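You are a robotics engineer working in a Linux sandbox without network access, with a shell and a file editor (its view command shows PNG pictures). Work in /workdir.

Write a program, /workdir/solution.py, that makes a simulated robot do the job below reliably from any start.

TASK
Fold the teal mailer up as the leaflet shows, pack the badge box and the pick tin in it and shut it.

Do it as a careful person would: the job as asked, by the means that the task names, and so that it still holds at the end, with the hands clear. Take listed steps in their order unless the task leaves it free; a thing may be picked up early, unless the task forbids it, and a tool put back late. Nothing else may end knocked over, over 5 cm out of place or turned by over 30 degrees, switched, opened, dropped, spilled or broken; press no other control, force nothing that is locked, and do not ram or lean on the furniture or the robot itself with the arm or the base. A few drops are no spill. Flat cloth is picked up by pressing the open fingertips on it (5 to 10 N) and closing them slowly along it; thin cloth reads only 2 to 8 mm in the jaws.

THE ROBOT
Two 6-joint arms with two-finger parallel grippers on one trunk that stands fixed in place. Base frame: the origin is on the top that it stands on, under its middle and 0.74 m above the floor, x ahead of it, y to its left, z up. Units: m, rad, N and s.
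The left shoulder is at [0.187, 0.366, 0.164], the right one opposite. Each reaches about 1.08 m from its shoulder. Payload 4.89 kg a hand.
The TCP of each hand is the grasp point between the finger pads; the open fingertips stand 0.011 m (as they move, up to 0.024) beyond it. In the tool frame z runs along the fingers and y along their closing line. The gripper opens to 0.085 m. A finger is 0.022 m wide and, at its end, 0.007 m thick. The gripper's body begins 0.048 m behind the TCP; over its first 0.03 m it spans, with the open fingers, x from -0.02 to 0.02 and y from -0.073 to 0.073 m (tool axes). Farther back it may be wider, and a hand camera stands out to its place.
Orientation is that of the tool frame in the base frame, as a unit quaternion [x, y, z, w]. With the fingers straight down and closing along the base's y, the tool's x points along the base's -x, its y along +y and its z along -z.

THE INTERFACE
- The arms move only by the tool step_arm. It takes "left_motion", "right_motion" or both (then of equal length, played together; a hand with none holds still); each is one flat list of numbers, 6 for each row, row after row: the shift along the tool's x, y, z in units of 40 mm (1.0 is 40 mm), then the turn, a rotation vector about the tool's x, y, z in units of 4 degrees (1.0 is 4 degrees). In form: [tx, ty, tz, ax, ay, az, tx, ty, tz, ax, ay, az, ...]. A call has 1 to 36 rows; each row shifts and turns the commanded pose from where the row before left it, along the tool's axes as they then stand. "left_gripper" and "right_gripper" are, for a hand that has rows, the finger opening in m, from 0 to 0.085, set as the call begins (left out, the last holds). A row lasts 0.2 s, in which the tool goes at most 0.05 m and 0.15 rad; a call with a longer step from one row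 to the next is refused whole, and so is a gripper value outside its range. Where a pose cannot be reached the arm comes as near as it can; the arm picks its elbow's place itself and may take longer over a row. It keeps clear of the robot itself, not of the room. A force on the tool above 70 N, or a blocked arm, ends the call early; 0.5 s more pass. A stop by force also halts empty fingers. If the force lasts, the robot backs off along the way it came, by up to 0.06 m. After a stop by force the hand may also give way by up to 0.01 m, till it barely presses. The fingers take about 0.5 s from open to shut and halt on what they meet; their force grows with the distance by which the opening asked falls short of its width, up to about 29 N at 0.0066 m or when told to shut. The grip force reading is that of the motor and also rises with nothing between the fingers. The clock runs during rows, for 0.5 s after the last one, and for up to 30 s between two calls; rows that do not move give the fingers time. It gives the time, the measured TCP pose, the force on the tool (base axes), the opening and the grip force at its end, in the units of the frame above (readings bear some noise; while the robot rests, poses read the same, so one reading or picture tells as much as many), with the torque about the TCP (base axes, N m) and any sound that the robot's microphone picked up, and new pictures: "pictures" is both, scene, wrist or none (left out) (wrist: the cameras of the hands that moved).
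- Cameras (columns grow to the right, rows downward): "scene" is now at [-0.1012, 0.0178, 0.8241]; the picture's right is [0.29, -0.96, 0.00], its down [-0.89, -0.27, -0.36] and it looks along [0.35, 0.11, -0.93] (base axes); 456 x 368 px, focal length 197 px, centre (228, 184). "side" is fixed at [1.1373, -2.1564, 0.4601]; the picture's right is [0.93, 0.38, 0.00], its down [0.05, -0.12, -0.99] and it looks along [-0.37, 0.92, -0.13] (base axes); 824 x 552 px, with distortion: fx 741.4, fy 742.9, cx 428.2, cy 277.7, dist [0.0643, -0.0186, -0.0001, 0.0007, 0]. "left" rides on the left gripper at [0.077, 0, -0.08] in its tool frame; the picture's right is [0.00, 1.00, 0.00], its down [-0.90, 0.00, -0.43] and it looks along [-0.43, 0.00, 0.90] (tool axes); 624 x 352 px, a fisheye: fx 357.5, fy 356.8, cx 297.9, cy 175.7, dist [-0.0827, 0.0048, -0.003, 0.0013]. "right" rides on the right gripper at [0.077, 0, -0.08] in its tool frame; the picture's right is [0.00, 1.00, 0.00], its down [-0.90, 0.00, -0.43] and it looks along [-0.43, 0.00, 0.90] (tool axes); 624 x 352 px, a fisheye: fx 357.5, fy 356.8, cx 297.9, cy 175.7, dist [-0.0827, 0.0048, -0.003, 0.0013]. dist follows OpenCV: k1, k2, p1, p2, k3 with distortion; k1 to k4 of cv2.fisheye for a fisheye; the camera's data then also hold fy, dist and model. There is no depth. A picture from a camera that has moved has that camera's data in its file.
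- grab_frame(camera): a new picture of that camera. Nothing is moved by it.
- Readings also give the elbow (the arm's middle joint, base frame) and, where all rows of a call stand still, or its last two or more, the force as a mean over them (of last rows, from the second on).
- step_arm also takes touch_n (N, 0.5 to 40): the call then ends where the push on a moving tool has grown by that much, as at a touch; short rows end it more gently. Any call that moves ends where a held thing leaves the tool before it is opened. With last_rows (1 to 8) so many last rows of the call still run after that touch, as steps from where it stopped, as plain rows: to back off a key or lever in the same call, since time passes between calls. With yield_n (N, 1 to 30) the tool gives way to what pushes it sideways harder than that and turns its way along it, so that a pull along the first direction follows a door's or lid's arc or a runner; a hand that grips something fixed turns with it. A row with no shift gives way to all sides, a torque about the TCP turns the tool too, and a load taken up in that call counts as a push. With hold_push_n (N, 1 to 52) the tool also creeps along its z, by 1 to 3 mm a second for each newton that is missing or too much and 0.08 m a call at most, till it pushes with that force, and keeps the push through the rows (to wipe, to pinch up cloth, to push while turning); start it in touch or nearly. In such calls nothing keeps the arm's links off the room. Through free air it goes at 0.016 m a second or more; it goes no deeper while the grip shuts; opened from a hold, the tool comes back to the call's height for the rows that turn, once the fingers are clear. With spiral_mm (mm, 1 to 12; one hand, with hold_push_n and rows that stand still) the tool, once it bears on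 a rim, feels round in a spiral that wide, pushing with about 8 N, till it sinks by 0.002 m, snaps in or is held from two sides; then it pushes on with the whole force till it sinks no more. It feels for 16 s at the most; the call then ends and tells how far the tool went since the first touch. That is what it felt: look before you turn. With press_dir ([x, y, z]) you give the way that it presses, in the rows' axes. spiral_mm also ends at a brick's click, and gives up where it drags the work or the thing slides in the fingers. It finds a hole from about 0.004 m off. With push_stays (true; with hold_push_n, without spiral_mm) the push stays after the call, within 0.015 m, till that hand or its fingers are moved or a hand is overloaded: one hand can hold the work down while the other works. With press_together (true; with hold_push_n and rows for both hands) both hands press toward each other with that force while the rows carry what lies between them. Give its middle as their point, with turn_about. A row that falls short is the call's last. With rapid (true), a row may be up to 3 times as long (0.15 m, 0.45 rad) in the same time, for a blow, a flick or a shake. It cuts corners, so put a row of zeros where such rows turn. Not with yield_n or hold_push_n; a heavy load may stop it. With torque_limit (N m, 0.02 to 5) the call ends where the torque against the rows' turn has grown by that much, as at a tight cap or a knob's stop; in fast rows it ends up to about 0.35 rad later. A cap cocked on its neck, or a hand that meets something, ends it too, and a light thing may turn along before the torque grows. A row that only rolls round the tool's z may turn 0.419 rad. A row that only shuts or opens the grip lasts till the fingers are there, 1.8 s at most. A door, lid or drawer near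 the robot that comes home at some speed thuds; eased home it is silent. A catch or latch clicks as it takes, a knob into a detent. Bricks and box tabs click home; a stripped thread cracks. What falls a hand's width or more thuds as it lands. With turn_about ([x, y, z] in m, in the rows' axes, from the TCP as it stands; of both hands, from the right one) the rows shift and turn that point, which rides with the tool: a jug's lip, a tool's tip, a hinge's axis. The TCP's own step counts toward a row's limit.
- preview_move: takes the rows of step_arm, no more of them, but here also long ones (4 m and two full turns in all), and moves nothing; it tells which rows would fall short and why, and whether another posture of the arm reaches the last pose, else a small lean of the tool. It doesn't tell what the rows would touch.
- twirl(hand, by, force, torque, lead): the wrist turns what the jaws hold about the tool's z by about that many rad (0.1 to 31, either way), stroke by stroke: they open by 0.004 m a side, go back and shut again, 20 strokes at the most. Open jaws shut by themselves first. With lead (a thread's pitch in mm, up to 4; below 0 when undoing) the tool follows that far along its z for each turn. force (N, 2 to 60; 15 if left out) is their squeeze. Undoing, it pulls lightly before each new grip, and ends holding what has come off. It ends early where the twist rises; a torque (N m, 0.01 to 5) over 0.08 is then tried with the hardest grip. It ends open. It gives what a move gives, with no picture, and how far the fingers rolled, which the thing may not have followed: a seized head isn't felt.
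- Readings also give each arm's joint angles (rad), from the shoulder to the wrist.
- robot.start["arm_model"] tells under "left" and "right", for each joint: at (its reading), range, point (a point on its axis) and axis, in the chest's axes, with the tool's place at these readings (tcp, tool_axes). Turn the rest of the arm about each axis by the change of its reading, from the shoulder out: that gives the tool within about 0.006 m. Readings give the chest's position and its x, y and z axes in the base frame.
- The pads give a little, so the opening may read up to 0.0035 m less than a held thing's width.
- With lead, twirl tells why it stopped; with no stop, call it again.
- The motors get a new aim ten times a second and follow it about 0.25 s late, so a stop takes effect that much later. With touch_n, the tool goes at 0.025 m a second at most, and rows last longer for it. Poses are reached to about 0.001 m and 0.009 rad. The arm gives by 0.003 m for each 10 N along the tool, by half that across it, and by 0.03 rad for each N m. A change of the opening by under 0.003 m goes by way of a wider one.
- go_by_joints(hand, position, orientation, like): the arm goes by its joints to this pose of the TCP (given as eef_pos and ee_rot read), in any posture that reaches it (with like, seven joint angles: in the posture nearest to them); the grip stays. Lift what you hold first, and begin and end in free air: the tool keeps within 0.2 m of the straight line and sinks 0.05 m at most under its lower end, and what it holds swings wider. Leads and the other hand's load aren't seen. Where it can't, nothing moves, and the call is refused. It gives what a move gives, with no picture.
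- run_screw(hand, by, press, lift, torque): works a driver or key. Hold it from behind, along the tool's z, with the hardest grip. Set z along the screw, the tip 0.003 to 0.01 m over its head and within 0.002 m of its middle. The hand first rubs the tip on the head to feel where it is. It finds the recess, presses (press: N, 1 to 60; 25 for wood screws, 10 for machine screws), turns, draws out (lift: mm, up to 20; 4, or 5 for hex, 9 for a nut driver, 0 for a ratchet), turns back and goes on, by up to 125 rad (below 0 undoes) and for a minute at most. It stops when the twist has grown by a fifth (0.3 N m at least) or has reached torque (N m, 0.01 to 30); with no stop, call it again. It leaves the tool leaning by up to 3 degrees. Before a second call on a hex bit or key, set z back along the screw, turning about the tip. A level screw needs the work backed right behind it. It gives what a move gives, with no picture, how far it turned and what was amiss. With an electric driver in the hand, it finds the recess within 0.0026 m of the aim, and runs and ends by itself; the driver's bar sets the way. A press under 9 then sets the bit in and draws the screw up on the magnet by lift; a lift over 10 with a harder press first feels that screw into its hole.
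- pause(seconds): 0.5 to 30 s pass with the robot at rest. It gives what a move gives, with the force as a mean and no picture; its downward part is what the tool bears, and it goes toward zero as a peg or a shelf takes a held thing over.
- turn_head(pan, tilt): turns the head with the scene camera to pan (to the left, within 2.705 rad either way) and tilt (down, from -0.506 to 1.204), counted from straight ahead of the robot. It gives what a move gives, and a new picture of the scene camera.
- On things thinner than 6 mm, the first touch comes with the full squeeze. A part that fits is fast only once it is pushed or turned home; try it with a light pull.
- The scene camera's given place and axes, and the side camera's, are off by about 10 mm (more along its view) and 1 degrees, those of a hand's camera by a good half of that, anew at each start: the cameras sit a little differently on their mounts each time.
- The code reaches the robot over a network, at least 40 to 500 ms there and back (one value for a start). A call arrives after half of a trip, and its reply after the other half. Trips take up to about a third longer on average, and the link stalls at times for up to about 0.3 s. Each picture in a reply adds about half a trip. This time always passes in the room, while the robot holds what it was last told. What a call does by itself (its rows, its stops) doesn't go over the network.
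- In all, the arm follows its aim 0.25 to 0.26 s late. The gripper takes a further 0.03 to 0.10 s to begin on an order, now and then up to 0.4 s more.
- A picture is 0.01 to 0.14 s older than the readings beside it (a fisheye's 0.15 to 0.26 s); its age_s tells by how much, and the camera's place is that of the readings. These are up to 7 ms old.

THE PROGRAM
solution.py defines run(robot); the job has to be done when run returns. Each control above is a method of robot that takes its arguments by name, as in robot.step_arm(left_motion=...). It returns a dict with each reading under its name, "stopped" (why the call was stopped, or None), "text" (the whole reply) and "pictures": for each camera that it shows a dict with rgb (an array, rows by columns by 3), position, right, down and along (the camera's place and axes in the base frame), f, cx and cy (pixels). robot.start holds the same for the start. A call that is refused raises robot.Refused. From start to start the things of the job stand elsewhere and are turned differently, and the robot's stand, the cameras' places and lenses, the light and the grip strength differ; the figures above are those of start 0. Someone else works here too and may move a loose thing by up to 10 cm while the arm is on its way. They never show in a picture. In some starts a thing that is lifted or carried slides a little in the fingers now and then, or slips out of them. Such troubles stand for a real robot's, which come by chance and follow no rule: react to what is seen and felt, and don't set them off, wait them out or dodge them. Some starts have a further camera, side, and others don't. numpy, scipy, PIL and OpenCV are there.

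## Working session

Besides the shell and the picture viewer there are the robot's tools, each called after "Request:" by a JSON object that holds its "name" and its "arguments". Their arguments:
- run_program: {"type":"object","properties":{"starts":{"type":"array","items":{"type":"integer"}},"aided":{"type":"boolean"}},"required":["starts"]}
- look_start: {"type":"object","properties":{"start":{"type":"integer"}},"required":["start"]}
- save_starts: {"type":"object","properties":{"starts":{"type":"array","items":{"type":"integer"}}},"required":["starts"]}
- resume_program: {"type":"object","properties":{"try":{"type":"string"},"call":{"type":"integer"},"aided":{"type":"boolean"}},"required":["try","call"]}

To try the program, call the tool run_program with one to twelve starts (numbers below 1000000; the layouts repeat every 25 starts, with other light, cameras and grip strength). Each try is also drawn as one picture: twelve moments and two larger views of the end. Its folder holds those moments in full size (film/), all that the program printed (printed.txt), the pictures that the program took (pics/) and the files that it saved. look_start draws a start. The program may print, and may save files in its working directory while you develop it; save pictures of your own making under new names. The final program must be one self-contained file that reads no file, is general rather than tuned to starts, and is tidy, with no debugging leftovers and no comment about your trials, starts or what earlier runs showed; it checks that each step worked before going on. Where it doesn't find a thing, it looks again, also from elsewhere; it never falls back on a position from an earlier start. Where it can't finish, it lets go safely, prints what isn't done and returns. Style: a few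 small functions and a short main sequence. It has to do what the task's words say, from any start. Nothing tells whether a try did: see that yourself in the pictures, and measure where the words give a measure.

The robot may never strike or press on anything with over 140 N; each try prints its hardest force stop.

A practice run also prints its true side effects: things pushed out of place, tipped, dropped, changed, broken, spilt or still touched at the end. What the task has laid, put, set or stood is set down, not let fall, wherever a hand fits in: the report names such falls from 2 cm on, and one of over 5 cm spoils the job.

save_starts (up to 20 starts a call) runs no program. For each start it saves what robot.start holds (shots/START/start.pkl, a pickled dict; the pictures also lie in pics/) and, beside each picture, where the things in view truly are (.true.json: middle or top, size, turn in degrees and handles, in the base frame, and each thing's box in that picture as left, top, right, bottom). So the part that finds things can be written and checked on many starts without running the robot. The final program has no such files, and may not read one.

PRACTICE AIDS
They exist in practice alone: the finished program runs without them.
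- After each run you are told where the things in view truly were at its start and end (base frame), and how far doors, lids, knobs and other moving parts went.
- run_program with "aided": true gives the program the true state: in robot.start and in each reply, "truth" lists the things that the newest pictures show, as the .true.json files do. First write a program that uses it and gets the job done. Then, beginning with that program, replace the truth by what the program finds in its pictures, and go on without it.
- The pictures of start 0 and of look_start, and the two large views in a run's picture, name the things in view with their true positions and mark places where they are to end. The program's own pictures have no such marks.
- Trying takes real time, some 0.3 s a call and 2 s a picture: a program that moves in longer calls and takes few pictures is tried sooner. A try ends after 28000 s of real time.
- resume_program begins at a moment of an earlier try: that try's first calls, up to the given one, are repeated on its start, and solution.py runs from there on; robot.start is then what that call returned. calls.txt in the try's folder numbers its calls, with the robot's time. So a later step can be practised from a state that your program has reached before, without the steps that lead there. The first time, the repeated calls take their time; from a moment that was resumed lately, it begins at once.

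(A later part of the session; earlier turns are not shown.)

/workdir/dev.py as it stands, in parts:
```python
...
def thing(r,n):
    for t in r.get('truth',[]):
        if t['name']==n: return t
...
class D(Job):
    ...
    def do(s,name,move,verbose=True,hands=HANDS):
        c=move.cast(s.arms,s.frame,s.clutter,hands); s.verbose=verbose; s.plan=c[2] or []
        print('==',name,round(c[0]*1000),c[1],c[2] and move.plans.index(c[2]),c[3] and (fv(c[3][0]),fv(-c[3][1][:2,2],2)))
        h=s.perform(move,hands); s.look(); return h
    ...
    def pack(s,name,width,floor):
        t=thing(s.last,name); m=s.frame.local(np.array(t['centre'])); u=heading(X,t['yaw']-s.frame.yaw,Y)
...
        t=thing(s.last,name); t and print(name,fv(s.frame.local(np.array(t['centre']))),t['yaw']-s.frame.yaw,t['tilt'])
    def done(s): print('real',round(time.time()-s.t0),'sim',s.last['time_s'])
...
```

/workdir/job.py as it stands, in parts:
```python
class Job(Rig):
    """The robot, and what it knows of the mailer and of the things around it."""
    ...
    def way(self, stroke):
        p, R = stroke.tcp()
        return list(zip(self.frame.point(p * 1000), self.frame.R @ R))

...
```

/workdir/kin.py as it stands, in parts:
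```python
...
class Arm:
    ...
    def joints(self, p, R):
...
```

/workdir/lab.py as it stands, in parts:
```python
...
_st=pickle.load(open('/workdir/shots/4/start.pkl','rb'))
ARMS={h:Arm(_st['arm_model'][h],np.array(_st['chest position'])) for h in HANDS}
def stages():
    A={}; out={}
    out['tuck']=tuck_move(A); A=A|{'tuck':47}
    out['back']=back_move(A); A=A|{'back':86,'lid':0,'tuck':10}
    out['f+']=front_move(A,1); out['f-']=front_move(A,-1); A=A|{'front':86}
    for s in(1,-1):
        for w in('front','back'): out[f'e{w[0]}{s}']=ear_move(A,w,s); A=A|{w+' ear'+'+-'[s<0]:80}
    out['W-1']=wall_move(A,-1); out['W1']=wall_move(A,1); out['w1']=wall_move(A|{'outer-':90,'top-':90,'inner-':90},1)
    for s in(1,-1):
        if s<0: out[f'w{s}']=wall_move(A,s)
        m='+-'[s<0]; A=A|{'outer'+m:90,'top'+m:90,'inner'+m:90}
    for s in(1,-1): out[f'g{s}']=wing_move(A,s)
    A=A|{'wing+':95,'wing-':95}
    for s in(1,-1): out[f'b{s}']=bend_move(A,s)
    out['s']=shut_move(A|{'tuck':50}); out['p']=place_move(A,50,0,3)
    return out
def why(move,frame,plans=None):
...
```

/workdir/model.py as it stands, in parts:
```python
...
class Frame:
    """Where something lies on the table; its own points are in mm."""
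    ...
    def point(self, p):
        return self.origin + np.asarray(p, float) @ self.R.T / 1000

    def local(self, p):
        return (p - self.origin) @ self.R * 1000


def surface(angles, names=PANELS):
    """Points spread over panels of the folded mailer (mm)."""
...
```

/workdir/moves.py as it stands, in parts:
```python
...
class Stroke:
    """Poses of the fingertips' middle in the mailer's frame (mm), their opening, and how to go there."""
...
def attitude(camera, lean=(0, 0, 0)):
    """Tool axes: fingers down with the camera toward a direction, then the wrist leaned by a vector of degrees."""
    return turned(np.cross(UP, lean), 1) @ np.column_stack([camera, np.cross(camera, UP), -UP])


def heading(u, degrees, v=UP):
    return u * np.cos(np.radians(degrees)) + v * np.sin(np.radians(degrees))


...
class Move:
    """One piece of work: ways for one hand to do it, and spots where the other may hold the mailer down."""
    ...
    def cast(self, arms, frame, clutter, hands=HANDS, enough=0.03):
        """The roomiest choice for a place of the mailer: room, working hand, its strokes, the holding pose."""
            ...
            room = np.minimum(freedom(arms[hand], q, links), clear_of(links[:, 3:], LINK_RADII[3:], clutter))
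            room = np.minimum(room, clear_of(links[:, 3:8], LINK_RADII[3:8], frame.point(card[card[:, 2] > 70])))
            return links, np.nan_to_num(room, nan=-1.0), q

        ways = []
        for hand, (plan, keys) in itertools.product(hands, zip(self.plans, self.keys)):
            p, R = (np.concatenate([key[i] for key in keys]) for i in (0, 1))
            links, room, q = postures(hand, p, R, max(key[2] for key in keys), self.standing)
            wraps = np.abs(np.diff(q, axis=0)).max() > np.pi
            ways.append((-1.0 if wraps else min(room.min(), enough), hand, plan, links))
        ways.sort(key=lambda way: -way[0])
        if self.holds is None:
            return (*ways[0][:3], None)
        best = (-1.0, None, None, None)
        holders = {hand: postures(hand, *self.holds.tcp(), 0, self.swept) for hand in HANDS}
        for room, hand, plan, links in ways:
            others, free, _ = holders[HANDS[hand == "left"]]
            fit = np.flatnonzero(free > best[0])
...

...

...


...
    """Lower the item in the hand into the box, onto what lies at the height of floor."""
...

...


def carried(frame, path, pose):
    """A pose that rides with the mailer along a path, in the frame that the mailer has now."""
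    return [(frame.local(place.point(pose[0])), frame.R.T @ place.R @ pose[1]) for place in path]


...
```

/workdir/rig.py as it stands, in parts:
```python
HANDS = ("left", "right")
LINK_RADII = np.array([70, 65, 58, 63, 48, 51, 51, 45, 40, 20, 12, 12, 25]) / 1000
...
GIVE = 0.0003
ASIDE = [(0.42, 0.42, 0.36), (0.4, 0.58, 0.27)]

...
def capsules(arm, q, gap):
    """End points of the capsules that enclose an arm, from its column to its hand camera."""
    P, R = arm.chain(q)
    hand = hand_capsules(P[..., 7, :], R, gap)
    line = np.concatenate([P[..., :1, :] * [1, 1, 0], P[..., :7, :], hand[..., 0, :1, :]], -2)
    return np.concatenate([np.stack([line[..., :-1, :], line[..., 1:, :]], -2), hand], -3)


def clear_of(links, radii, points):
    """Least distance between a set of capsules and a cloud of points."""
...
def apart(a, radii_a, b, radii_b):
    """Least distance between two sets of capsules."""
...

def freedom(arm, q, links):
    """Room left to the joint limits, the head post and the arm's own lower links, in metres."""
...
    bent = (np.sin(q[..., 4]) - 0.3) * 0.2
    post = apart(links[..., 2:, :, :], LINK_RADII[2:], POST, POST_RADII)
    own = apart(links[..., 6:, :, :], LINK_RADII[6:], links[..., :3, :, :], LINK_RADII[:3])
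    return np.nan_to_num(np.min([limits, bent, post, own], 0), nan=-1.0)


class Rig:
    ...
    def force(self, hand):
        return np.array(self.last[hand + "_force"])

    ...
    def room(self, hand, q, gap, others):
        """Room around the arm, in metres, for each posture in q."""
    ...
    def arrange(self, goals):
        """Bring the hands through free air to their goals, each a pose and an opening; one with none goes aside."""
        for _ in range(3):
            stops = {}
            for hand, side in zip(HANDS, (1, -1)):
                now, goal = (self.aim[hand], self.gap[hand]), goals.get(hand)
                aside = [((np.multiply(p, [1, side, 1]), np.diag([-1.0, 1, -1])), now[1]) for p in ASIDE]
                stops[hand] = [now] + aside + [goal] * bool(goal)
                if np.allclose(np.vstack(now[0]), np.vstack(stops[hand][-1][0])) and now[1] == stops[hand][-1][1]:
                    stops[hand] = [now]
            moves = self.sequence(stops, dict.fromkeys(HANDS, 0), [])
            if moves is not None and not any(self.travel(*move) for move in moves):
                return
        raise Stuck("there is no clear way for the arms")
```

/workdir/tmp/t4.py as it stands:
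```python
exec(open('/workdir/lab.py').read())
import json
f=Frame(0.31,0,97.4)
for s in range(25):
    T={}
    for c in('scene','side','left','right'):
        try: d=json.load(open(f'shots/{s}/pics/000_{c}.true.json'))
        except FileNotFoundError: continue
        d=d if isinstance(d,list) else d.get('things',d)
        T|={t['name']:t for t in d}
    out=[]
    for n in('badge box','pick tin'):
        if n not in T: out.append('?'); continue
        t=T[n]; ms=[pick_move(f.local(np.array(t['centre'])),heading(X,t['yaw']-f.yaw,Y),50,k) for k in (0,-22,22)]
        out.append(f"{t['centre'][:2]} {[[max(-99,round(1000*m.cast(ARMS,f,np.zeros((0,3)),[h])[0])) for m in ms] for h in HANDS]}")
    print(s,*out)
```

```bash
cd /workdir; python3 - <<'E'
s=open('rig.py').read()
s=s.replace("limits = np.minimum(q - arm.range[:, 0], arm.range[:, 1] - q).min(-1) * 0.2","limits = (np.minimum(q - arm.range[:, 0], arm.range[:, 1] - q).min(-1) - 0.04) * 0.2")
open('rig.py','w').write(s)
s=open('moves.py').read()
a=s.index('def pick_move'); b=s.index('def carried')
s=s[:a]+'''def pick_move(middle, along, width, tilt):
    """Grip an item by the upper half of its long faces, the wrist leaning toward the camera by tilt."""
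    def strokes(camera):
        R = attitude(camera, tilt * camera)
        grip = lambda z: (middle * [1, 1, 0] + z * UP, R)
        return [Stroke([grip(70), grip(30), grip(8)], 80, step=0.03),
                Stroke([grip(8)] * 2, width + 12),
                Stroke([grip(8)] * 2, width - 8),
                Stroke([grip(20), grip(100)], width - 8, step=0.02)]

    return Move([strokes(along), strokes(-along)])


def place_move(angles, width, tilt, floor):
    """Lower the item in the hand into the box, onto what lies at the height of floor."""
    def strokes(camera):
        pose = lambda z: ((0, -7, max(z, 18)), attitude(camera, tilt * camera))
        return [Stroke([pose(130), pose(floor + 28)], width - 8, step=0.02),
                Stroke([pose(floor + 8)], width - 8, touch_n=5, feel=None),
                Stroke([pose(floor + 8)] * 2, width + 5),
                Stroke([pose(floor + 25), pose(130)], width + 5, step=0.02)]

    return Move([strokes(X), strokes(-X)], (), angles)


'''+s[b:]
open('moves.py','w').write(s)
s=open('dev.py').read()
a=s.index("        h=HANDS[t['centre'][1]<0]"); b=s.index("        t=thing(s.last,name); t and")
s=s[:a]+"""        opts=[(min(0.015,*(mv.cast(s.arms,s.frame,s.clutter,[h])[0] for mv in(pick_move(m,u,width,k),place_move(s.angles,width,k,floor)))),h,k) for k in(0,-22,22) for h in HANDS]
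        _,h,k=max(opts,key=lambda o:o[0]); print(h,k)
        s.do('pick',pick_move(m,u,width,k),False,[h]); print('gap',s.last[h+'_finger_gap'],s.force(h)); s.do('place',place_move(s.angles,width,k,floor),True,[h])
"""+s[b:]
open('dev.py','w').write(s)
s=open('lab.py').read(); s=s.replace("place_move(A,50,3)","place_move(A,50,0,3)"); open('lab.py','w').write(s)
s=open('tmp/t4.py').read()
s=s.replace("m=pick_move((f.local(np.array([0.221,-0.269,0])),heading(X,-117-97.4,Y),50)); why(m,f)\n","")
s=s.replace("m=pick_move((f.local(np.array(t['centre'])),heading(X,t['yaw']-f.yaw,Y),50))","ms=[pick_move(f.local(np.array(t['centre'])),heading(X,t['yaw']-f.yaw,Y),50,k) for k in (0,-22,22)]")
s=s.replace("{[round(1000*m.cast(ARMS,f,np.zeros((0,3)),[h])[0]) for h in HANDS]} {t['size']}","{[[max(-99,round(1000*m.cast(ARMS,f,np.zeros((0,3)),[h])[0])) for m in ms] for h in HANDS]}")
open('tmp/t4.py','w').write(s)
E
python3 tmp/t4.py; python3 -c "
exec(open('/workdir/lab.py').read()); print(np.degrees(ARMS['left'].range))"
```

```text
0 [0.111, -0.276] [[30, 30, 30], [-43, -33, -33]] [0.192, 0.385] [[-99, -5, -5], [-3, 30, 30]]
1 [0.108, -0.251] [[30, 30, 30], [-19, 17, 24]] [0.208, 0.393] [[-45, 3, 13], [-1, 30, 30]]
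2 [0.228, -0.35] [[21, -3, 30], [-17, -17, -17]] [0.235, 0.315] [[-11, 2, 6], [30, 26, 30]]
3 [0.151, -0.234] [[30, 30, 30], [-11, 30, -19]] [0.21, 0.399] [[-39, -5, 13], [-3, 25, 25]]
4 [0.221, -0.269] [[30, 30, 30], [-5, 30, 30]] [0.378, 0.355] [[30, 30, 30], [30, 30, 30]]
5 [0.173, -0.259] [[30, 30, 30], [-13, 1, 16]] [0.264, 0.398] [[-10, 10, 10], [17, 30, 30]]
6 [0.267, -0.244] [[30, 30, 30], [18, 30, 30]] [0.204, 0.389] [[-67, -5, -5], [-1, 30, 30]]
7 [0.138, -0.275] [[30, 30, 30], [-20, -3, 15]] [0.171, 0.342] [[-82, -34, 5], [11, 30, 30]]
8 [0.181, -0.293] [[30, 1, 30], [-22, 1, 1]] [0.253, 0.346] [[-10, 8, 12], [30, 17, 30]]
9 [0.203, -0.327] [[25, 30, 30], [-20, 1, 7]] [0.18, 0.351] [[-71, -30, -30], [9, -1, 30]]
10 [0.216, -0.325] [[28, 29, 29], [-17, -22, 7]] [0.086, 0.295] [[-99, -32, 3], [28, 30, 30]]
11 [0.173, 0.27] [[-15, 30, 30], [30, 30, 30]] [0.253, -0.602] [[-99, -99, -99], [15, 30, 30]]
12 [0.133, -0.303] [[26, 30, 30], [-74, -26, 7]] [0.177, 0.366] [[-99, -45, 2], [1, 24, 24]]
13 [0.128, -0.264] [[30, 30, 30], [-20, 10, 21]] [0.158, 0.272] [[-19, -22, -22], [30, 30, 30]]
14 [0.276, -0.401] [[21, 30, 30], [-6, 30, 30]] [0.171, 0.26] [[-14, 8, -5], [30, 30, 30]]
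15 [0.196, -0.377] [[1, 30, 30], [-59, -5, 10]] [0.226, 0.362] [[-19, -11, -22], [16, 27, 27]]
16 [0.157, -0.269] [[30, 30, 30], [-18, 18, 18]] [0.263, 0.46] [[-15, 30, 25], [-99, -25, -25]]
17 [0.2, -0.362] [[9, 30, 30], [-56, 12, 12]] [0.116, 0.282] [[-42, -62, -17], [30, 30, 30]]
18 [0.196, 0.214] [[6, 30, 30], [30, 30, 30]] [0.258, -0.559] [[-99, -99, -99], [4, 25, 25]]
19 [0.287, -0.214] [[30, 30, 30], [30, 30, 30]] [0.616, 0.456] [[30, 30, 30], [-99, -99, -99]]
20 [0.153, -0.244] [[30, 29, 29], [-12, 27, 27]] [0.486, 0.129] [[30, 30, 30], [30, 30, 30]]
21 [0.156, -0.273] [[30, 30, 30], [-19, 0, -8]] [0.289, 0.423] [[-1, 14, 14], [19, 30, 30]]
22 [0.165, -0.224] [[30, 30, 11], [-4, 30, 30]] [0.298, 0.35] [[7, 30, 30], [30, 30, 30]]
23 [0.103, -0.245] [[30, 26, 26], [-18, 27, 27]] [0.203, 0.373] [[-59, -9, -9], [5, 30, 30]]
24 [0.151, -0.262] [[30, 30, 30], [-17, 2, -21]] [0.283, 0.316] [[6, 30, 30], [30, 30, 30]]
[[-170.  170.]
 [ -95.  112.]
 [   2.  164.]
 [ -66.  273.]
 [-170.  170.]
 [-175.  175.]]
```

Request:
{"name": "resume_program", "arguments": {"try": "067_start4", "call": 244, "aided": true}}

```text
start 4: the program ran to its end; ended at 445 s after 1 calls; force stops 0; side effects: none; picture: runs/070_start4/film.png
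truly, at the start (base frame, m): teal mailer middle [0.301, 0.001, 0.002], turned 112.0 degrees; badge box middle [0.221, -0.269, 0.009], turned -117.0 degrees; teal mailer inside top [0.297, 0.0, 0.003], turned 112.0 degrees; pick tin middle [0.378, 0.355, 0.008], turned -39.0 degrees; teal mailer left inner wall middle [0.369, -0.163, 0.002], turned to 0.0 degrees (shut 90.0, open 0.0); teal mailer left front ear middle [0.415, -0.063, 0.002], turned to -0.0 degrees (shut 90.0, open 0.0); teal mailer left wall top middle [0.357, -0.133, 0.002], turned to 0.0 degrees (shut 90.0, open 0.0); teal mailer left outer wall middle [0.344, -0.103, 0.002], turned to -0.0 degrees (shut 90.0, open 0.0); teal mailer left back ear middle [0.266, -0.124, 0.002], turned to 0.0 degrees (shut 90.0, open 0.0); teal mailer front wall middle [0.377, 0.033, 0.002], turned to 0.0 degrees (shut 90.0, open 0.0)
truly, at the end (base frame, m): teal mailer middle [0.31, 0.0, 0.002], turned 97.0 degrees; badge box middle [0.221, -0.269, 0.009], turned -117.0 degrees; pick tin middle [0.378, 0.355, 0.008], turned -39.0 degrees; teal mailer left lid wing middle [0.262, -0.1, 0.111], turned to 0.5 degrees (shut 90.0, open 0.0); teal mailer left wall top middle [0.32, -0.079, 0.06], turned to 92.9 degrees (shut 90.0, open 0.0); teal mailer left back ear middle [0.289, -0.083, 0.032], turned to 89.4 degrees (shut 90.0, open 0.0); teal mailer right wall top middle [0.3, 0.08, 0.06], turned to 92.9 degrees (shut 90.0, open 0.0); teal mailer left outer wall middle [0.321, -0.083, 0.031], turned to 89.5 degrees (shut 90.0, open 0.0); teal mailer left inner wall middle [0.32, -0.075, 0.031], turned to 86.4 degrees (shut 90.0, open 0.0); teal mailer lid middle [0.249, -0.008, 0.111], turned to 1.2 degrees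 (shut 90.0, open 0.0); teal mailer right front ear middle [0.331, 0.084, 0.031], turned to 89.4 degrees (shut 90.0, open 0.0); teal mailer right outer wall middle [0.299, 0.083, 0.031], turned to 89.5 degrees (shut 90.0, open 0.0); teal mailer right inner wall middle [0.3, 0.076, 0.031], turned to 86.4 degrees (shut 90.0, open 0.0); teal mailer right lid wing middle [0.237, 0.085, 0.112], turned to 0.2 degrees (shut 90.0, open 0.0); teal mailer back wall middle [0.255, -0.007, 0.031], turned to 85.0 degrees (shut 90.0, open 0.0); teal mailer right back ear middle [0.268, 0.076, 0.032], turned to 89.4 degrees (shut 90.0, open 0.0)
truly, parts that move: teal mailer left inner wall turns from 90 (shut) to 0 (open) degrees: 0 at the start, 0 to 86.4 on the way, 86.4 at the end; teal mailer left front ear turns from 90 (shut) to 0 (open) degrees: -0 at the start, -0 to -0 on the way, -0 at the end; teal mailer left wall top turns from 90 (shut) to 0 (open) degrees: 0 at the start, 0 to 92.9 on the way, 92.9 at the end; teal mailer left outer wall turns from 90 (shut) to 0 (open) degrees: -0 at the start, -0 to 89.5 on the way, 89.5 at the end; teal mailer left back ear turns from 90 (shut) to 0 (open) degrees: 0 at the start, 0 to 89.4 on the way, 89.4 at the end; teal mailer front wall turns from 90 (shut) to 0 (open) degrees: 0 at the start, 0 to 0 on the way, 0 at the end; teal mailer left lid wing turns from 90 (shut) to 0 (open) degrees: 0.5 at the start, 0.5 to 0.5 on the way, 0.5 at the end; teal mailer right wall top turns from 90 (shut) to 0 (open) degrees: 92.9 at the start, 92.9 to 92.9 on the way, 92.9 at the end
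M (0.310 0.000) 97.4 B=85 eB+=89 eB-=89 F=86 eF+=89 eF-=90 i+=86 i-=86 o+=90 o-=90 t+=93 t-=93 tuck=10 t=444
left 0
== pick 30 left 0 None
STUCK there is no clear way for the arms
real 2 sim 444.5
```

```bash
cd /workdir; cat mock.py; cat > tmp/t5.py <<'E'
exec(open('/workdir/dev.py').read())
f=Frame(0.31,0,97.4)
A={'front':86,'back':85,'lid':0,'tuck':10}|{k+m:90 for k in('front ear','back ear','outer','top','inner') for m in '+-'}
class R0: start=_st
j=Job(R0,_st['arm_model']); j.frame=f; j.angles=A; j.things=f.point(surface(A))
m=pick_move(f.local(np.array([0.221,-0.269,0])),heading(X,-117-97.4,Y),50,0)
c=m.cast(ARMS,f,np.zeros((0,3)),['left']); goal=j.way(c[2][0])[0]
for p in ASIDE:
    o=capsules(ARMS['right'],ARMS['right'].joints(np.multiply(p,[1,-1,1]),np.diag([-1.,1,-1])),0.026)
    q=ARMS['left'].joints(*goal)[None]; L=capsules(ARMS['left'],q,0.08)
    print(j.room('left',q,0.08,o),apart(L[:,2:],LINK_RADII[2:],o,LINK_RADII),[round(1000*float(clear_of(L[:,i:i+1],LINK_RADII[i:i+1],j.things)[0])) for i in range(13)])
E
python3 tmp/t5.py
```

```text
# kinematic stand-in for the robot, to test planning offline
exec(open('/workdir/lab.py').read()); exec(open('/workdir/job.py').read())
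class Mock:
    def __init__(s,n=4):
        s.start=pickle.load(open(f'/workdir/shots/{n}/start.pkl','rb')); s.r=dict(s.start); s.t=0
    def step_arm(s,**k):
        r=dict(s.r); r['stopped']=None
        for h in HANDS:
            if h+'_motion' not in k: continue
            p=np.array(r[h+'_eef_pos']); R=Rotation.from_quat(r[h+'_ee_rot']).as_matrix()
            rows=np.reshape(k[h+'_motion'],(-1,6))
            for row in rows: p=p+R@row[:3]*0.04; R=R@Rotation.from_rotvec(row[3:]*np.radians(4)).as_matrix()
            r[h+'_eef_pos']=p; r[h+'_ee_rot']=Rotation.from_matrix(R).as_quat(); r[h+'_finger_gap']=k[h+'_gripper']
            s.t+=0.2*len(rows)+0.6
        if k.get('touch_n')==3: r['stopped']='touch'
        s.r=r; return r
[-0.003] [-0.003] [282, 288, 284, 279, 89, 86, 130, 136, 110, 124, 149, 133, 163]
[-0.056] [-0.056] [282, 288, 284, 279, 89, 86, 130, 136, 110, 124, 149, 133, 163]
```

```bash
cd /workdir; python3 - <<'E'
import pickle,numpy as np
np.set_printoptions(precision=2,suppress=True)
for s in range(25):
    d=pickle.load(open(f'shots/{s}/start.pkl','rb'))
    print(s,np.array(d['left_eef_pos']),np.array(d['right_eef_pos']),list(d['pictures']),np.array(d['pictures']['scene']['position']),d['pictures']['scene']['rgb'].shape[:2],round(d['pictures']['scene']['f']),d['pictures']['left']['rgb'].shape[:2],round(d['pictures']['left']['f']),d['pictures']['left'].get('model'), 'head pan, tilt' in d)
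E
python3 sheet.py -c 5 -s 0.72 $(for i in $(seq 0 24); do echo shots/$i/pics/000_scene.png; done); cat sheet.py
```

```text
0 [0.39 0.84 0.31] [ 0.54 -0.16  0.29] ['scene', 'right', 'left', 'side'] [-0.1   0.02  0.82] (368, 456) 197 (352, 624) 358 fisheye True
1 [0.2  0.76 0.25] [ 0.56 -0.05  0.25] ['scene', 'right', 'left', 'side'] [1.23 1.58 1.45] (368, 456) 506 (352, 624) 358 fisheye False
2 [0.5  0.26 0.34] [ 0.54 -0.15  0.33] ['scene', 'right', 'left', 'side'] [ 1.49 -1.85  1.44] (368, 456) 506 (352, 624) 358 fisheye False
3 [0.16 0.8  0.27] [0.47 0.03 0.32] ['scene', 'right', 'left', 'side'] [ 1.81 -1.81  1.13] (368, 456) 506 (352, 624) 358 fisheye False
4 [0.59 0.33 0.34] [ 0.61 -0.26  0.25] ['scene', 'right', 'left', 'side'] [-0.1   0.02  0.82] (368, 456) 194 (352, 624) 358 fisheye True
5 [0.18 0.78 0.26] [ 0.56 -0.    0.31] ['scene', 'right', 'left', 'side'] [1.52 1.63 1.44] (368, 456) 506 (352, 624) 358 fisheye False
6 [0.19 0.78 0.25] [ 0.47 -0.    0.34] ['scene', 'right', 'left', 'side'] [ 1.7  -1.73  1.37] (368, 456) 506 (352, 624) 358 fisheye False
7 [0.27 0.72 0.3 ] [ 0.53 -0.19  0.27] ['scene', 'right', 'left', 'side'] [0.87 1.36 1.54] (368, 456) 506 (352, 624) 358 fisheye False
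8 [0.62 0.38 0.31] [ 0.55 -0.13  0.25] ['scene', 'right', 'left', 'side'] [ 1.45 -2.13  1.55] (368, 456) 506 (352, 624) 358 fisheye False
9 [0.55 0.11 0.29] [ 0.25 -0.74  0.28] ['scene', 'right', 'left', 'side'] [-0.33 -0.32  1.28] (368, 456) 478 (352, 624) 358 fisheye False
10 [0.43 0.55 0.36] [ 0.24 -0.74  0.26] ['scene', 'right', 'left', 'side'] [-0.1  -0.01  0.82] (368, 456) 206 (352, 624) 358 fisheye True
11 [ 0.47 -0.07  0.25] [ 0.29 -0.76  0.29] ['scene', 'right', 'left', 'side'] [-0.09 -0.01  0.83] (368, 456) 175 (352, 624) 358 fisheye True
12 [0.43 0.79 0.32] [ 0.57 -0.18  0.3 ] ['scene', 'right', 'left', 'side'] [ 1.55 -1.76  1.38] (368, 456) 506 (352, 624) 358 fisheye False
13 [0.51 0.24 0.31] [ 0.41 -0.61  0.34] ['scene', 'right', 'left', 'side'] [-0.35 -0.33  1.22] (368, 456) 506 (352, 624) 358 fisheye False
14 [0.6  0.1  0.24] [ 0.53 -0.37  0.26] ['scene', 'right', 'left', 'side'] [-0.1  -0.02  0.83] (368, 456) 208 (352, 624) 358 fisheye True
15 [0.53 0.18 0.3 ] [ 0.58 -0.24  0.3 ] ['scene', 'right', 'left', 'side'] [-0.1  -0.    0.83] (368, 456) 220 (352, 624) 358 fisheye True
16 [0.37 0.84 0.32] [ 0.54 -0.16  0.28] ['scene', 'right', 'left', 'side'] [ 1.53 -1.83  1.22] (368, 456) 506 (352, 624) 358 fisheye False
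17 [0.39 0.6  0.34] [ 0.18 -0.77  0.28] ['scene', 'right', 'left', 'side'] [-0.1  -0.    0.82] (368, 456) 192 (352, 624) 358 fisheye True
18 [ 0.55 -0.1   0.26] [ 0.21 -0.92  0.3 ] ['scene', 'right', 'left', 'side'] [-0.1  -0.03  0.83] (368, 456) 171 (352, 624) 358 fisheye True
19 [0.5  0.26 0.29] [ 0.55 -0.11  0.27] ['scene', 'right', 'left', 'side'] [1.94 0.36 1.38] (368, 456) 506 (352, 624) 358 fisheye False
20 [0.64 0.06 0.26] [ 0.54 -0.36  0.24] ['scene', 'right', 'left', 'side'] [ 2.14 -0.23  1.51] (368, 456) 506 (352, 624) 358 fisheye False
21 [0.43 0.43 0.33] [0.47 0.01 0.29] ['scene', 'right', 'left', 'side'] [ 0.64 -1.69  1.27] (368, 456) 506 (352, 624) 358 fisheye False
22 [0.6  0.34 0.32] [ 0.55 -0.12  0.3 ] ['scene', 'right', 'left', 'side'] [ 1.4  -1.64  1.57] (368, 456) 506 (352, 624) 358 fisheye False
23 [0.23 0.77 0.24] [ 0.56 -0.06  0.26] ['scene', 'right', 'left', 'side'] [-0.15  0.09  1.51] (368, 456) 506 (352, 624) 358 fisheye False
24 [0.5  0.36 0.3 ] [ 0.56 -0.07  0.3 ] ['scene', 'right', 'left', 'side'] [ 1.52 -1.92  1.34] (368, 456) 506 (352, 624) 358 fisheye False
import sys,cv2,numpy as np
def sheet(files,out,cols=2,rot=False,scale=1.0):
    ims=[]
    for f in files:
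        im=cv2.imread(f)
        if rot: im=im[::-1,::-1].copy()
        if scale!=1: im=cv2.resize(im,None,fx=scale,fy=scale,interpolation=cv2.INTER_AREA if scale<1 else cv2.INTER_CUBIC)
        cv2.putText(im,f.split('/')[-1][:-4],(3,14),0,0.5,(0,255,255),1); ims.append(im)
    H=max(i.shape[0] for i in ims); W=max(i.shape[1] for i in ims)
    S=np.zeros((H*((len(ims)+cols-1)//cols),W*cols,3),np.uint8)
    for k,i in enumerate(ims): S[k//cols*H:k//cols*H+i.shape[0],k%cols*W:k%cols*W+i.shape[1]]=i
    cv2.imwrite(out,S)
if __name__=='__main__':
    import argparse
    a=argparse.ArgumentParser(); a.add_argument('f',nargs='+'); a.add_argument('-c',type=int,default=2); a.add_argument('-r',action='store_true'); a.add_argument('-s',type=float,default=1); a.add_argument('-o',default='/workdir/tmp/s.png')
    a=a.parse_args(); sheet(a.f,a.o,a.c,a.r,a.s)
```

View /workdir/tmp/s.png

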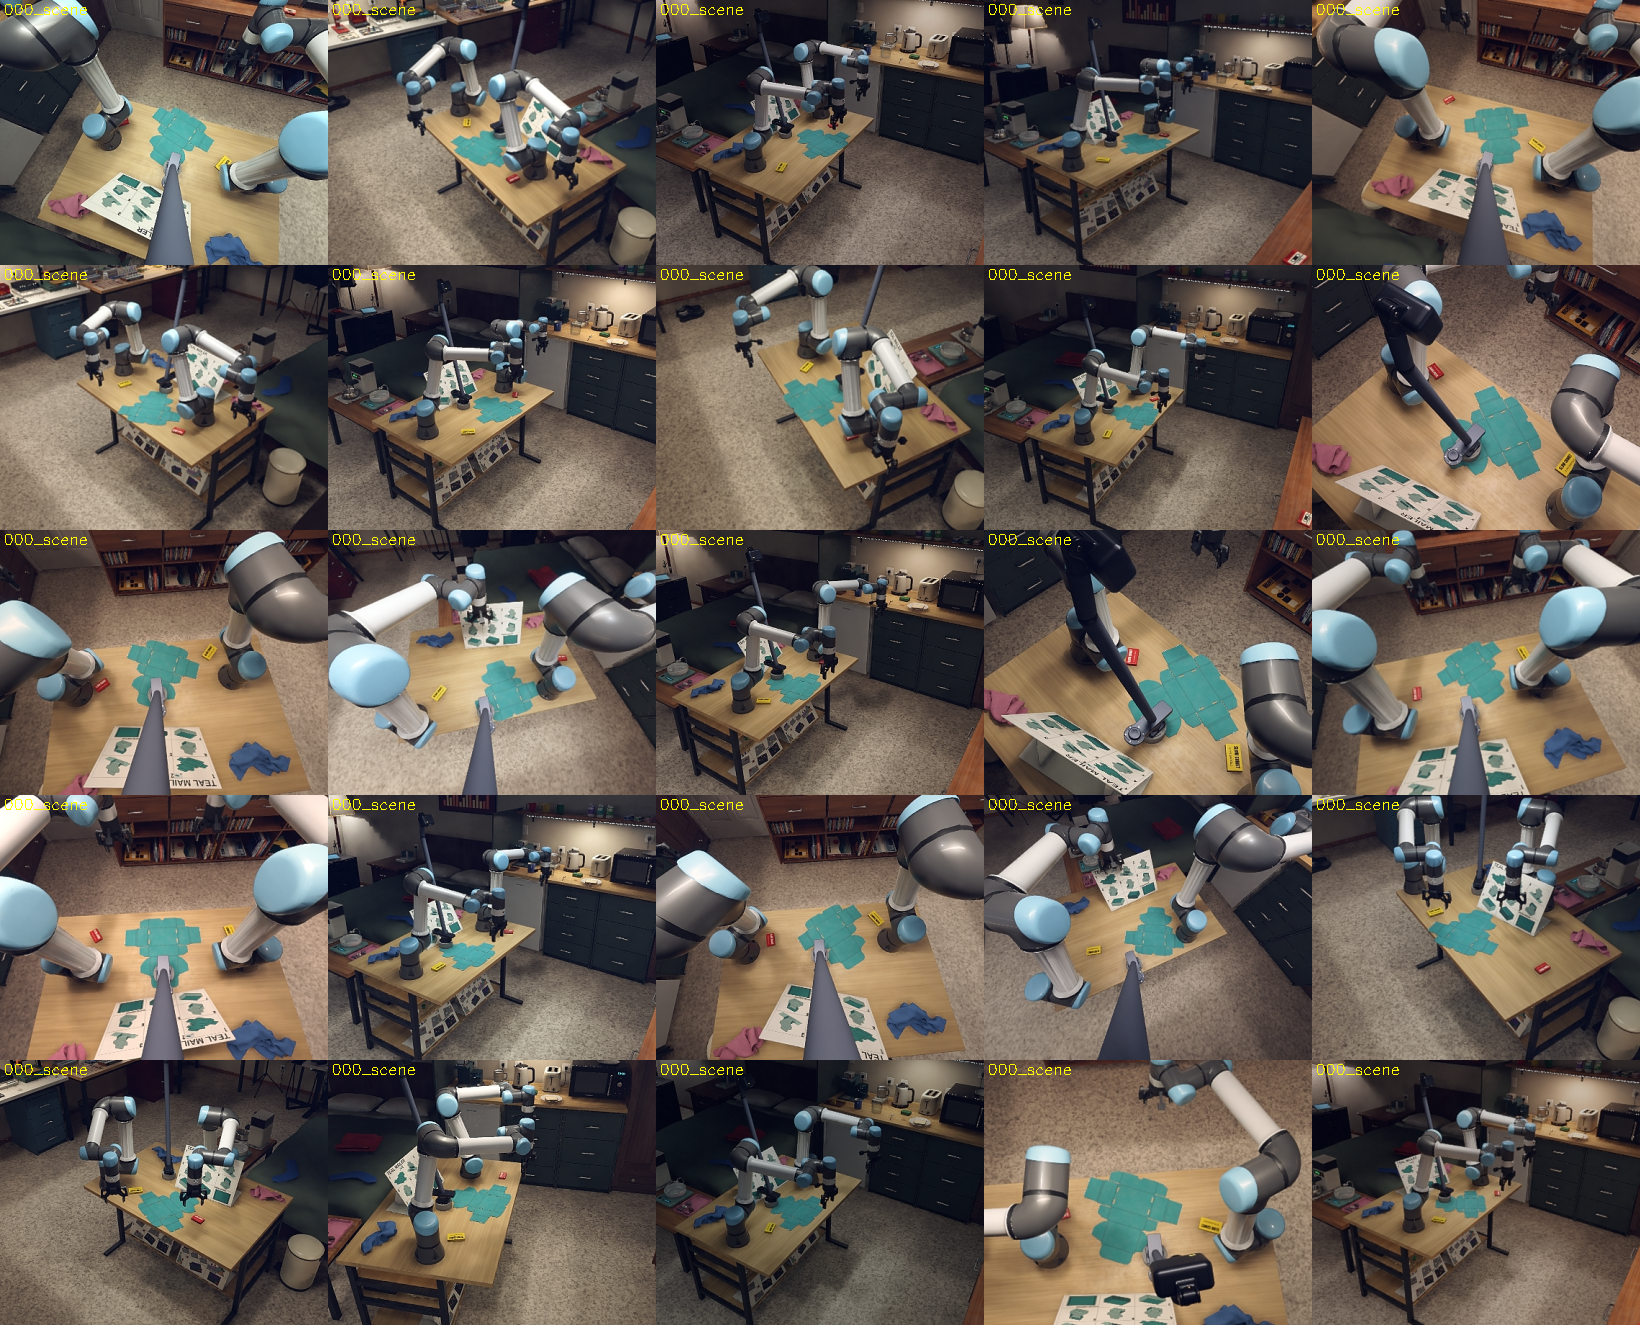

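```bash
cd /workdir; python3 - <<'E'
s=open('rig.py').read()
s=s.replace("ASIDE = [(0.42, 0.42, 0.36), (0.4, 0.58, 0.27)]","ASIDE = [(0.42, 0.42, 0.36), (0.32, 0.75, 0.34)]")
s=s.replace('''def freedom(arm, q, links):''','''def aside(hand):
    """Poses in which a hand is out of the other's way."""
    return [(np.multiply(p, [1, 1 if hand == "left" else -1, 1]), np.diag([-1.0, 1, -1])) for p in ASIDE]


def freedom(arm, q, links):''')
s=s.replace('''            for hand, side in zip(HANDS, (1, -1)):
                now, goal = (self.aim[hand], self.gap[hand]), goals.get(hand)
                aside = [((np.multiply(p, [1, side, 1]), np.diag([-1.0, 1, -1])), now[1]) for p in ASIDE]
                stops[hand] = [now] + aside + [goal] * bool(goal)''','''            for hand in HANDS:
                now, goal = (self.aim[hand], self.gap[hand]), goals.get(hand)
                stops[hand] = [now] + [(pose, now[1]) for pose in aside(hand)] + [goal] * bool(goal)''')
open('rig.py','w').write(s)
s=open('moves.py').read()
s=s.replace('''            wraps = np.abs(np.diff(q, axis=0)).max() > np.pi
''','''            wraps, other = np.abs(np.diff(q, axis=0)).max() > np.pi, HANDS[hand == "left"]
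            if self.holds is None and room.min() > 0:
                idle = capsules(arms[other], arms[other].joints(*aside(other)[-1]), 0.085)
                room = np.minimum(room, apart(links[:, 2:], LINK_RADII[2:], idle, LINK_RADII))
''')
open('moves.py','w').write(s)
E
python3 tmp/t4.py | awk '{print}' | cut -c1-150 | head -25
```

```text
0 [0.111, -0.276] [[-28, -4, 21], [-43, -33, -33]] [0.192, 0.385] [[-99, -5, -5], [-3, -55, -55]]
1 [0.108, -0.251] [[-9, 30, 30], [-19, 17, 24]] [0.208, 0.393] [[-45, 3, 13], [-1, -35, -35]]
2 [0.228, -0.35] [[-4, -3, -8], [-17, -17, -17]] [0.235, 0.315] [[-11, 2, 6], [-52, -24, -1]]
3 [0.151, -0.234] [[-11, 24, 24], [-11, 30, -19]] [0.21, 0.399] [[-39, -5, 13], [-3, -28, -28]]
4 [0.221, -0.269] [[-29, -15, 30], [-5, 30, 30]] [0.378, 0.355] [[30, 30, 30], [30, 30, 30]]
5 [0.173, -0.259] [[-37, 0, 0], [-13, 1, 16]] [0.264, 0.398] [[-10, 10, 10], [-55, -38, -38]]
6 [0.267, -0.244] [[21, 30, 30], [18, 30, 30]] [0.204, 0.389] [[-67, -5, -5], [-1, -68, -63]]
7 [0.138, -0.275] [[-45, -13, -13], [-20, -3, 15]] [0.171, 0.342] [[-82, -34, 5], [-99, -11, -11]]
8 [0.181, -0.293] [[-7, -6, 14], [-22, 1, 1]] [0.253, 0.346] [[-10, 8, 12], [-4, -3, -8]]
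9 [0.203, -0.327] [[-77, -52, -37], [-20, 1, 7]] [0.18, 0.351] [[-71, -30, -30], [-2, -1, -23]]
10 [0.216, -0.325] [[-71, -42, -42], [-17, -22, 7]] [0.086, 0.295] [[-99, -32, 3], [-18, -1, 2]]
11 [0.173, 0.27] [[-15, 30, 30], [-48, -10, 14]] [0.253, -0.602] [[-99, -99, -99], [15, 30, 30]]
12 [0.133, -0.303] [[-62, -9, -9], [-74, -26, 7]] [0.177, 0.366] [[-99, -45, 2], [-99, -15, -15]]
13 [0.128, -0.264] [[-30, 10, 10], [-20, 10, 21]] [0.158, 0.272] [[-19, -22, -22], [-49, -16, 21]]
14 [0.276, -0.401] [[-40, -22, 25], [-6, 30, 30]] [0.171, 0.26] [[-14, 8, -5], [-38, -11, -11]]
15 [0.196, -0.377] [[-99, -33, -33], [-59, -5, 10]] [0.226, 0.362] [[-19, -11, -22], [-69, -59, -32]]
16 [0.157, -0.269] [[-46, -3, 30], [-18, 18, 18]] [0.263, 0.46] [[-15, 30, 25], [-99, -25, -25]]
17 [0.2, -0.362] [[-92, -37, -37], [-56, 12, 12]] [0.116, 0.282] [[-42, -62, -17], [-36, -6, -6]]
18 [0.196, 0.214] [[6, 30, 30], [10, 13, 30]] [0.258, -0.559] [[-99, -99, -99], [4, 25, 25]]
19 [0.287, -0.214] [[30, 30, 30], [30, 30, 30]] [0.616, 0.456] [[30, 30, 30], [-99, -99, -99]]
20 [0.153, -0.244] [[-21, 3, 29], [-12, 27, 27]] [0.486, 0.129] [[30, 30, 30], [30, 30, 30]]
21 [0.156, -0.273] [[-49, -21, -21], [-19, 0, -8]] [0.289, 0.423] [[-1, 14, 14], [-36, -31, -31]]
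22 [0.165, -0.224] [[-3, -21, 11], [-4, 30, 30]] [0.298, 0.35] [[7, 30, 30], [-3, -9, 30]]
23 [0.103, -0.245] [[-1, 26, 26], [-18, 27, 27]] [0.203, 0.373] [[-59, -9, -9], [-92, -74, -57]]
24 [0.151, -0.262] [[-38, -14, -14], [-17, 2, -21]] [0.283, 0.316] [[6, 30, 30], [-2, -6, 30]]
```

Request:
{"name": "resume_program", "arguments": {"try": "067_start4", "call": 244, "aided": true}}

```text
start 4: the program ran to its end; ended at 638 s after 105 calls; force stops 0; side effects: mailer flap is still touched; picture: runs/071_start4/film.png
truly, at the start (base frame, m): teal mailer middle [0.301, 0.001, 0.002], turned 112.0 degrees; badge box middle [0.221, -0.269, 0.009], turned -117.0 degrees; teal mailer inside top [0.297, 0.0, 0.003], turned 112.0 degrees; pick tin middle [0.378, 0.355, 0.008], turned -39.0 degrees; teal mailer left inner wall middle [0.369, -0.163, 0.002], turned to 0.0 degrees (shut 90.0, open 0.0); teal mailer left front ear middle [0.415, -0.063, 0.002], turned to -0.0 degrees (shut 90.0, open 0.0); teal mailer left wall top middle [0.357, -0.133, 0.002], turned to 0.0 degrees (shut 90.0, open 0.0); teal mailer left outer wall middle [0.344, -0.103, 0.002], turned to -0.0 degrees (shut 90.0, open 0.0); teal mailer left back ear middle [0.266, -0.124, 0.002], turned to 0.0 degrees (shut 90.0, open 0.0); teal mailer front wall middle [0.377, 0.033, 0.002], turned to 0.0 degrees (shut 90.0, open 0.0)
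truly, at the end (base frame, m): teal mailer middle [0.3, 0.008, 0.002], turned 94.0 degrees; badge box middle [0.307, -0.001, 0.012], turned 97.0 degrees; teal mailer inside top [0.296, 0.008, 0.003], turned 94.0 degrees; pick tin middle [0.305, 0.006, 0.028], turned 95.0 degrees; teal mailer tuck flap middle [0.36, 0.012, 0.122], turned to 13.8 degrees (shut 90.0, open 0.0); teal mailer lid middle [0.292, 0.008, 0.087], turned to 57.1 degrees (shut 90.0, open 0.0); teal mailer right lid wing middle [0.299, 0.077, 0.07], turned to 98.7 degrees (shut 90.0, open 0.0); teal mailer left lid wing middle [0.308, -0.062, 0.069], turned to 94.5 degrees (shut 90.0, open 0.0); teal mailer front wall middle [0.355, 0.012, 0.031], turned to 84.4 degrees (shut 90.0, open 0.0); teal mailer right wall top middle [0.295, 0.088, 0.06], turned to 93.1 degrees (shut 90.0, open 0.0); teal mailer left wall top middle [0.305, -0.072, 0.06], turned to 93.0 degrees (shut 90.0, open 0.0); teal mailer left front ear middle [0.337, -0.07, 0.032], turned to 89.4 degrees (shut 90.0, open 0.0); teal mailer right inner wall middle [0.296, 0.085, 0.031], turned to 86.2 degrees (shut 90.0, open 0.0); teal mailer left inner wall middle [0.305, -0.068, 0.031], turned to 86.3 degrees (shut 90.0, open 0.0); teal mailer right outer wall middle [0.295, 0.092, 0.031], turned to 89.5 degrees (shut 90.0, open 0.0); teal mailer left outer wall middle [0.305, -0.075, 0.031], turned to 89.5 degrees (shut 90.0, open 0.0)
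truly, parts that move: teal mailer left inner wall turns from 90 (shut) to 0 (open) degrees: 0 at the start, 0 to 86.4 on the way, 86.3 at the end; teal mailer left front ear turns from 90 (shut) to 0 (open) degrees: -0 at the start, -0 to 89.4 on the way, 89.4 at the end; teal mailer left wall top turns from 90 (shut) to 0 (open) degrees: 0 at the start, 0 to 94 on the way, 93 at the end; teal mailer left outer wall turns from 90 (shut) to 0 (open) degrees: -0 at the start, -0 to 90.5 on the way, 89.5 at the end; teal mailer left back ear turns from 90 (shut) to 0 (open) degrees: 0 at the start, 0 to 90.3 on the way, 89.4 at the end; teal mailer front wall turns from 90 (shut) to 0 (open) degrees: 0 at the start, 0 to 85.8 on the way, 84.4 at the end; teal mailer left lid wing turns from 90 (shut) to 0 (open) degrees: 0.5 at the start, 0.5 to 160 on the way, 94.5 at the end; teal mailer right wall top turns from 90 (shut) to 0 (open) degrees: 92.9 at the start, 92.9 to 94 on the way, 93.1 at the end
) 97.4 B=85 eB+=89 eB-=89 F=86 eF+=89 eF-=90 i+=86 i-=86 o+=90 o-=90 t+=93 t-=93 tuck=10 t=444
right -22
== pick 30 right 0 None
M (0.310 0.000) 97.4 B=85 eB+=89 eB-=89 F=86 eF+=89 eF-=90 i+=86 i-=86 o+=90 o-=90 t+=93 t-=93 tuck=10 t=460
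gap 0.0495 [-0.4  0.5 -0.3]
== place 22 right 0 None
0 r (-0 -7 32) g50 F(0.4 0.2 -0.7)  (9 1)-3/0
1 r! (0 -7 24) g50 F(0.1 0.6 -0.1)  (9 -0)-3/0
2 r (-1 -10 24) g56 F(-1.9 -0.5 13.3)  (9 -1)-3/1
3 r (-1 -7 130) g56 F(0.3 -0.2 -0.5)  (9 -1)-3/0
M (0.310 0.009) 94.0 B=85 eB+=89 eB-=89 F=86 eF+=89 eF-=90 i+=86 i-=86 o+=90 o-=90 t+=93 t-=93 tuck=10 t=474
badge box (-9 -6 12) 2.9546981787605375 0
left 0
== pick 30 left 0 None
M (0.310 0.009) 94.0 B=85 eB+=89 eB-=89 F=86 eF+=89 eF-=90 i+=86 i-=86 o+=90 o-=90 t+=93 t-=93 tuck=10 t=491
gap 0.0457 [ 0.6 -0.2  0.3]
== place 26 left 0 None
0 l (0 -6 49) g46 F(0.1 0.6 -0.5)  
1 l (-0 -7 30) g46 F(-0.1 0.3 -0.1)  
2 l (0 -7 28) g52 F(0.0 -0.8 0.0)  
3 l (0 -6 131) g52 F(-0.8 0.1 0.1)  
M (0.310 0.009) 94.0 B=85 eB+=89 eB-=89 F=86 eF+=89 eF-=90 i+=86 i-=86 o+=90 o-=90 t+=93 t-=93 tuck=10 t=506
pick tin (-2 -6 28) -0.010688596475432632 0
== g- 30 right 0 ('(80 -5 62)', '(-0.00 -0.00)')
M (0.311 0.009) 94.0 B=85 eB+=89 eB-=89 F=86 eF+=89 eF-=90 i+=86 i-=86 o+=90 o-=90 t+=93 t-=93 tuck=10 w-=95 t=538
== g+ 30 left 0 ('(-80 -15 62)', '(-0.00 -0.00)')
M (0.311 0.009) 94.0 B=86 eB+=89 eB-=89 F=86 eF+=89 eF-=90 i+=86 i-=86 o+=90 o-=90 t+=93 t-=93 tuck=4 w+=99 w-=95 t=571
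== bend 30 right 0 ('(80 -5 64)', '(0.21 -0.00)')
H l (79 -5 61) g0 F(2.7 7.4 41.4)  
0 r (-21 64 184) g70 F(-0.3 -0.5 0.1)  
1 r (-20 63 185) g3 F(0.2 1.0 1.7)  
2 r (-20 40 158) g3 F(0.6 -1.0 -0.3) tuck=104 
3 r (-20 44 175) g3 F(-2.2 0.1 3.5) tuck=60 
4 r (-20 1 204) g40 F(-0.6 0.0 0.1)  
M (0.312 0.009) 94.0 B=86 eB+=89 eB-=89 F=86 eF+=89 eF-=90 i+=86 i-=86 o+=90 o-=90 t+=93 t-=93 tuck=60 w+=99 w-=95 t=598
== shut 30 left 0 None
0 l (-0 43 154) g50 F(0.4 -0.4 3.0) lid=11 tuck=100 
1 l (-0 1 128) g36 F(0.4 0.1 4.7) lid=31 tuck=105 
2 l (-0 -12 102) g45 F(-0.4 -1.8 4.5) lid=49 
3 l (-0 -13 84) g58 F(2.3 1.1 11.6) lid=64 tuck=92 (-0 6)-0/0
4 l (-1 -59 66) g57 F(-0.3 3.1 8.6) B=91 lid=84 tuck=43 (-1 -27)-0/0
5 l (0 -37 68) g0 F(-0.2 -2.5 6.2) tuck=34 (-0 11)-1/0
6 l (0 -37 63) g0 F(0.6 -1.4 4.2) lid=88 tuck=7 (-0 11)-1/0
7 l (0 -34 120) g0 F(-0.4 0.3 1.0) lid=57 tuck=14 (0 12)-0/0
M (0.300 0.008) 93.6 B=91 eB+=89 eB-=89 F=84 eF+=89 eF-=89 i+=86 i-=86 lid=57 o+=90 o-=90 t+=93 t-=93 tuck=14 w+=99 w-=94 t=638
real 291 sim 637.8
```

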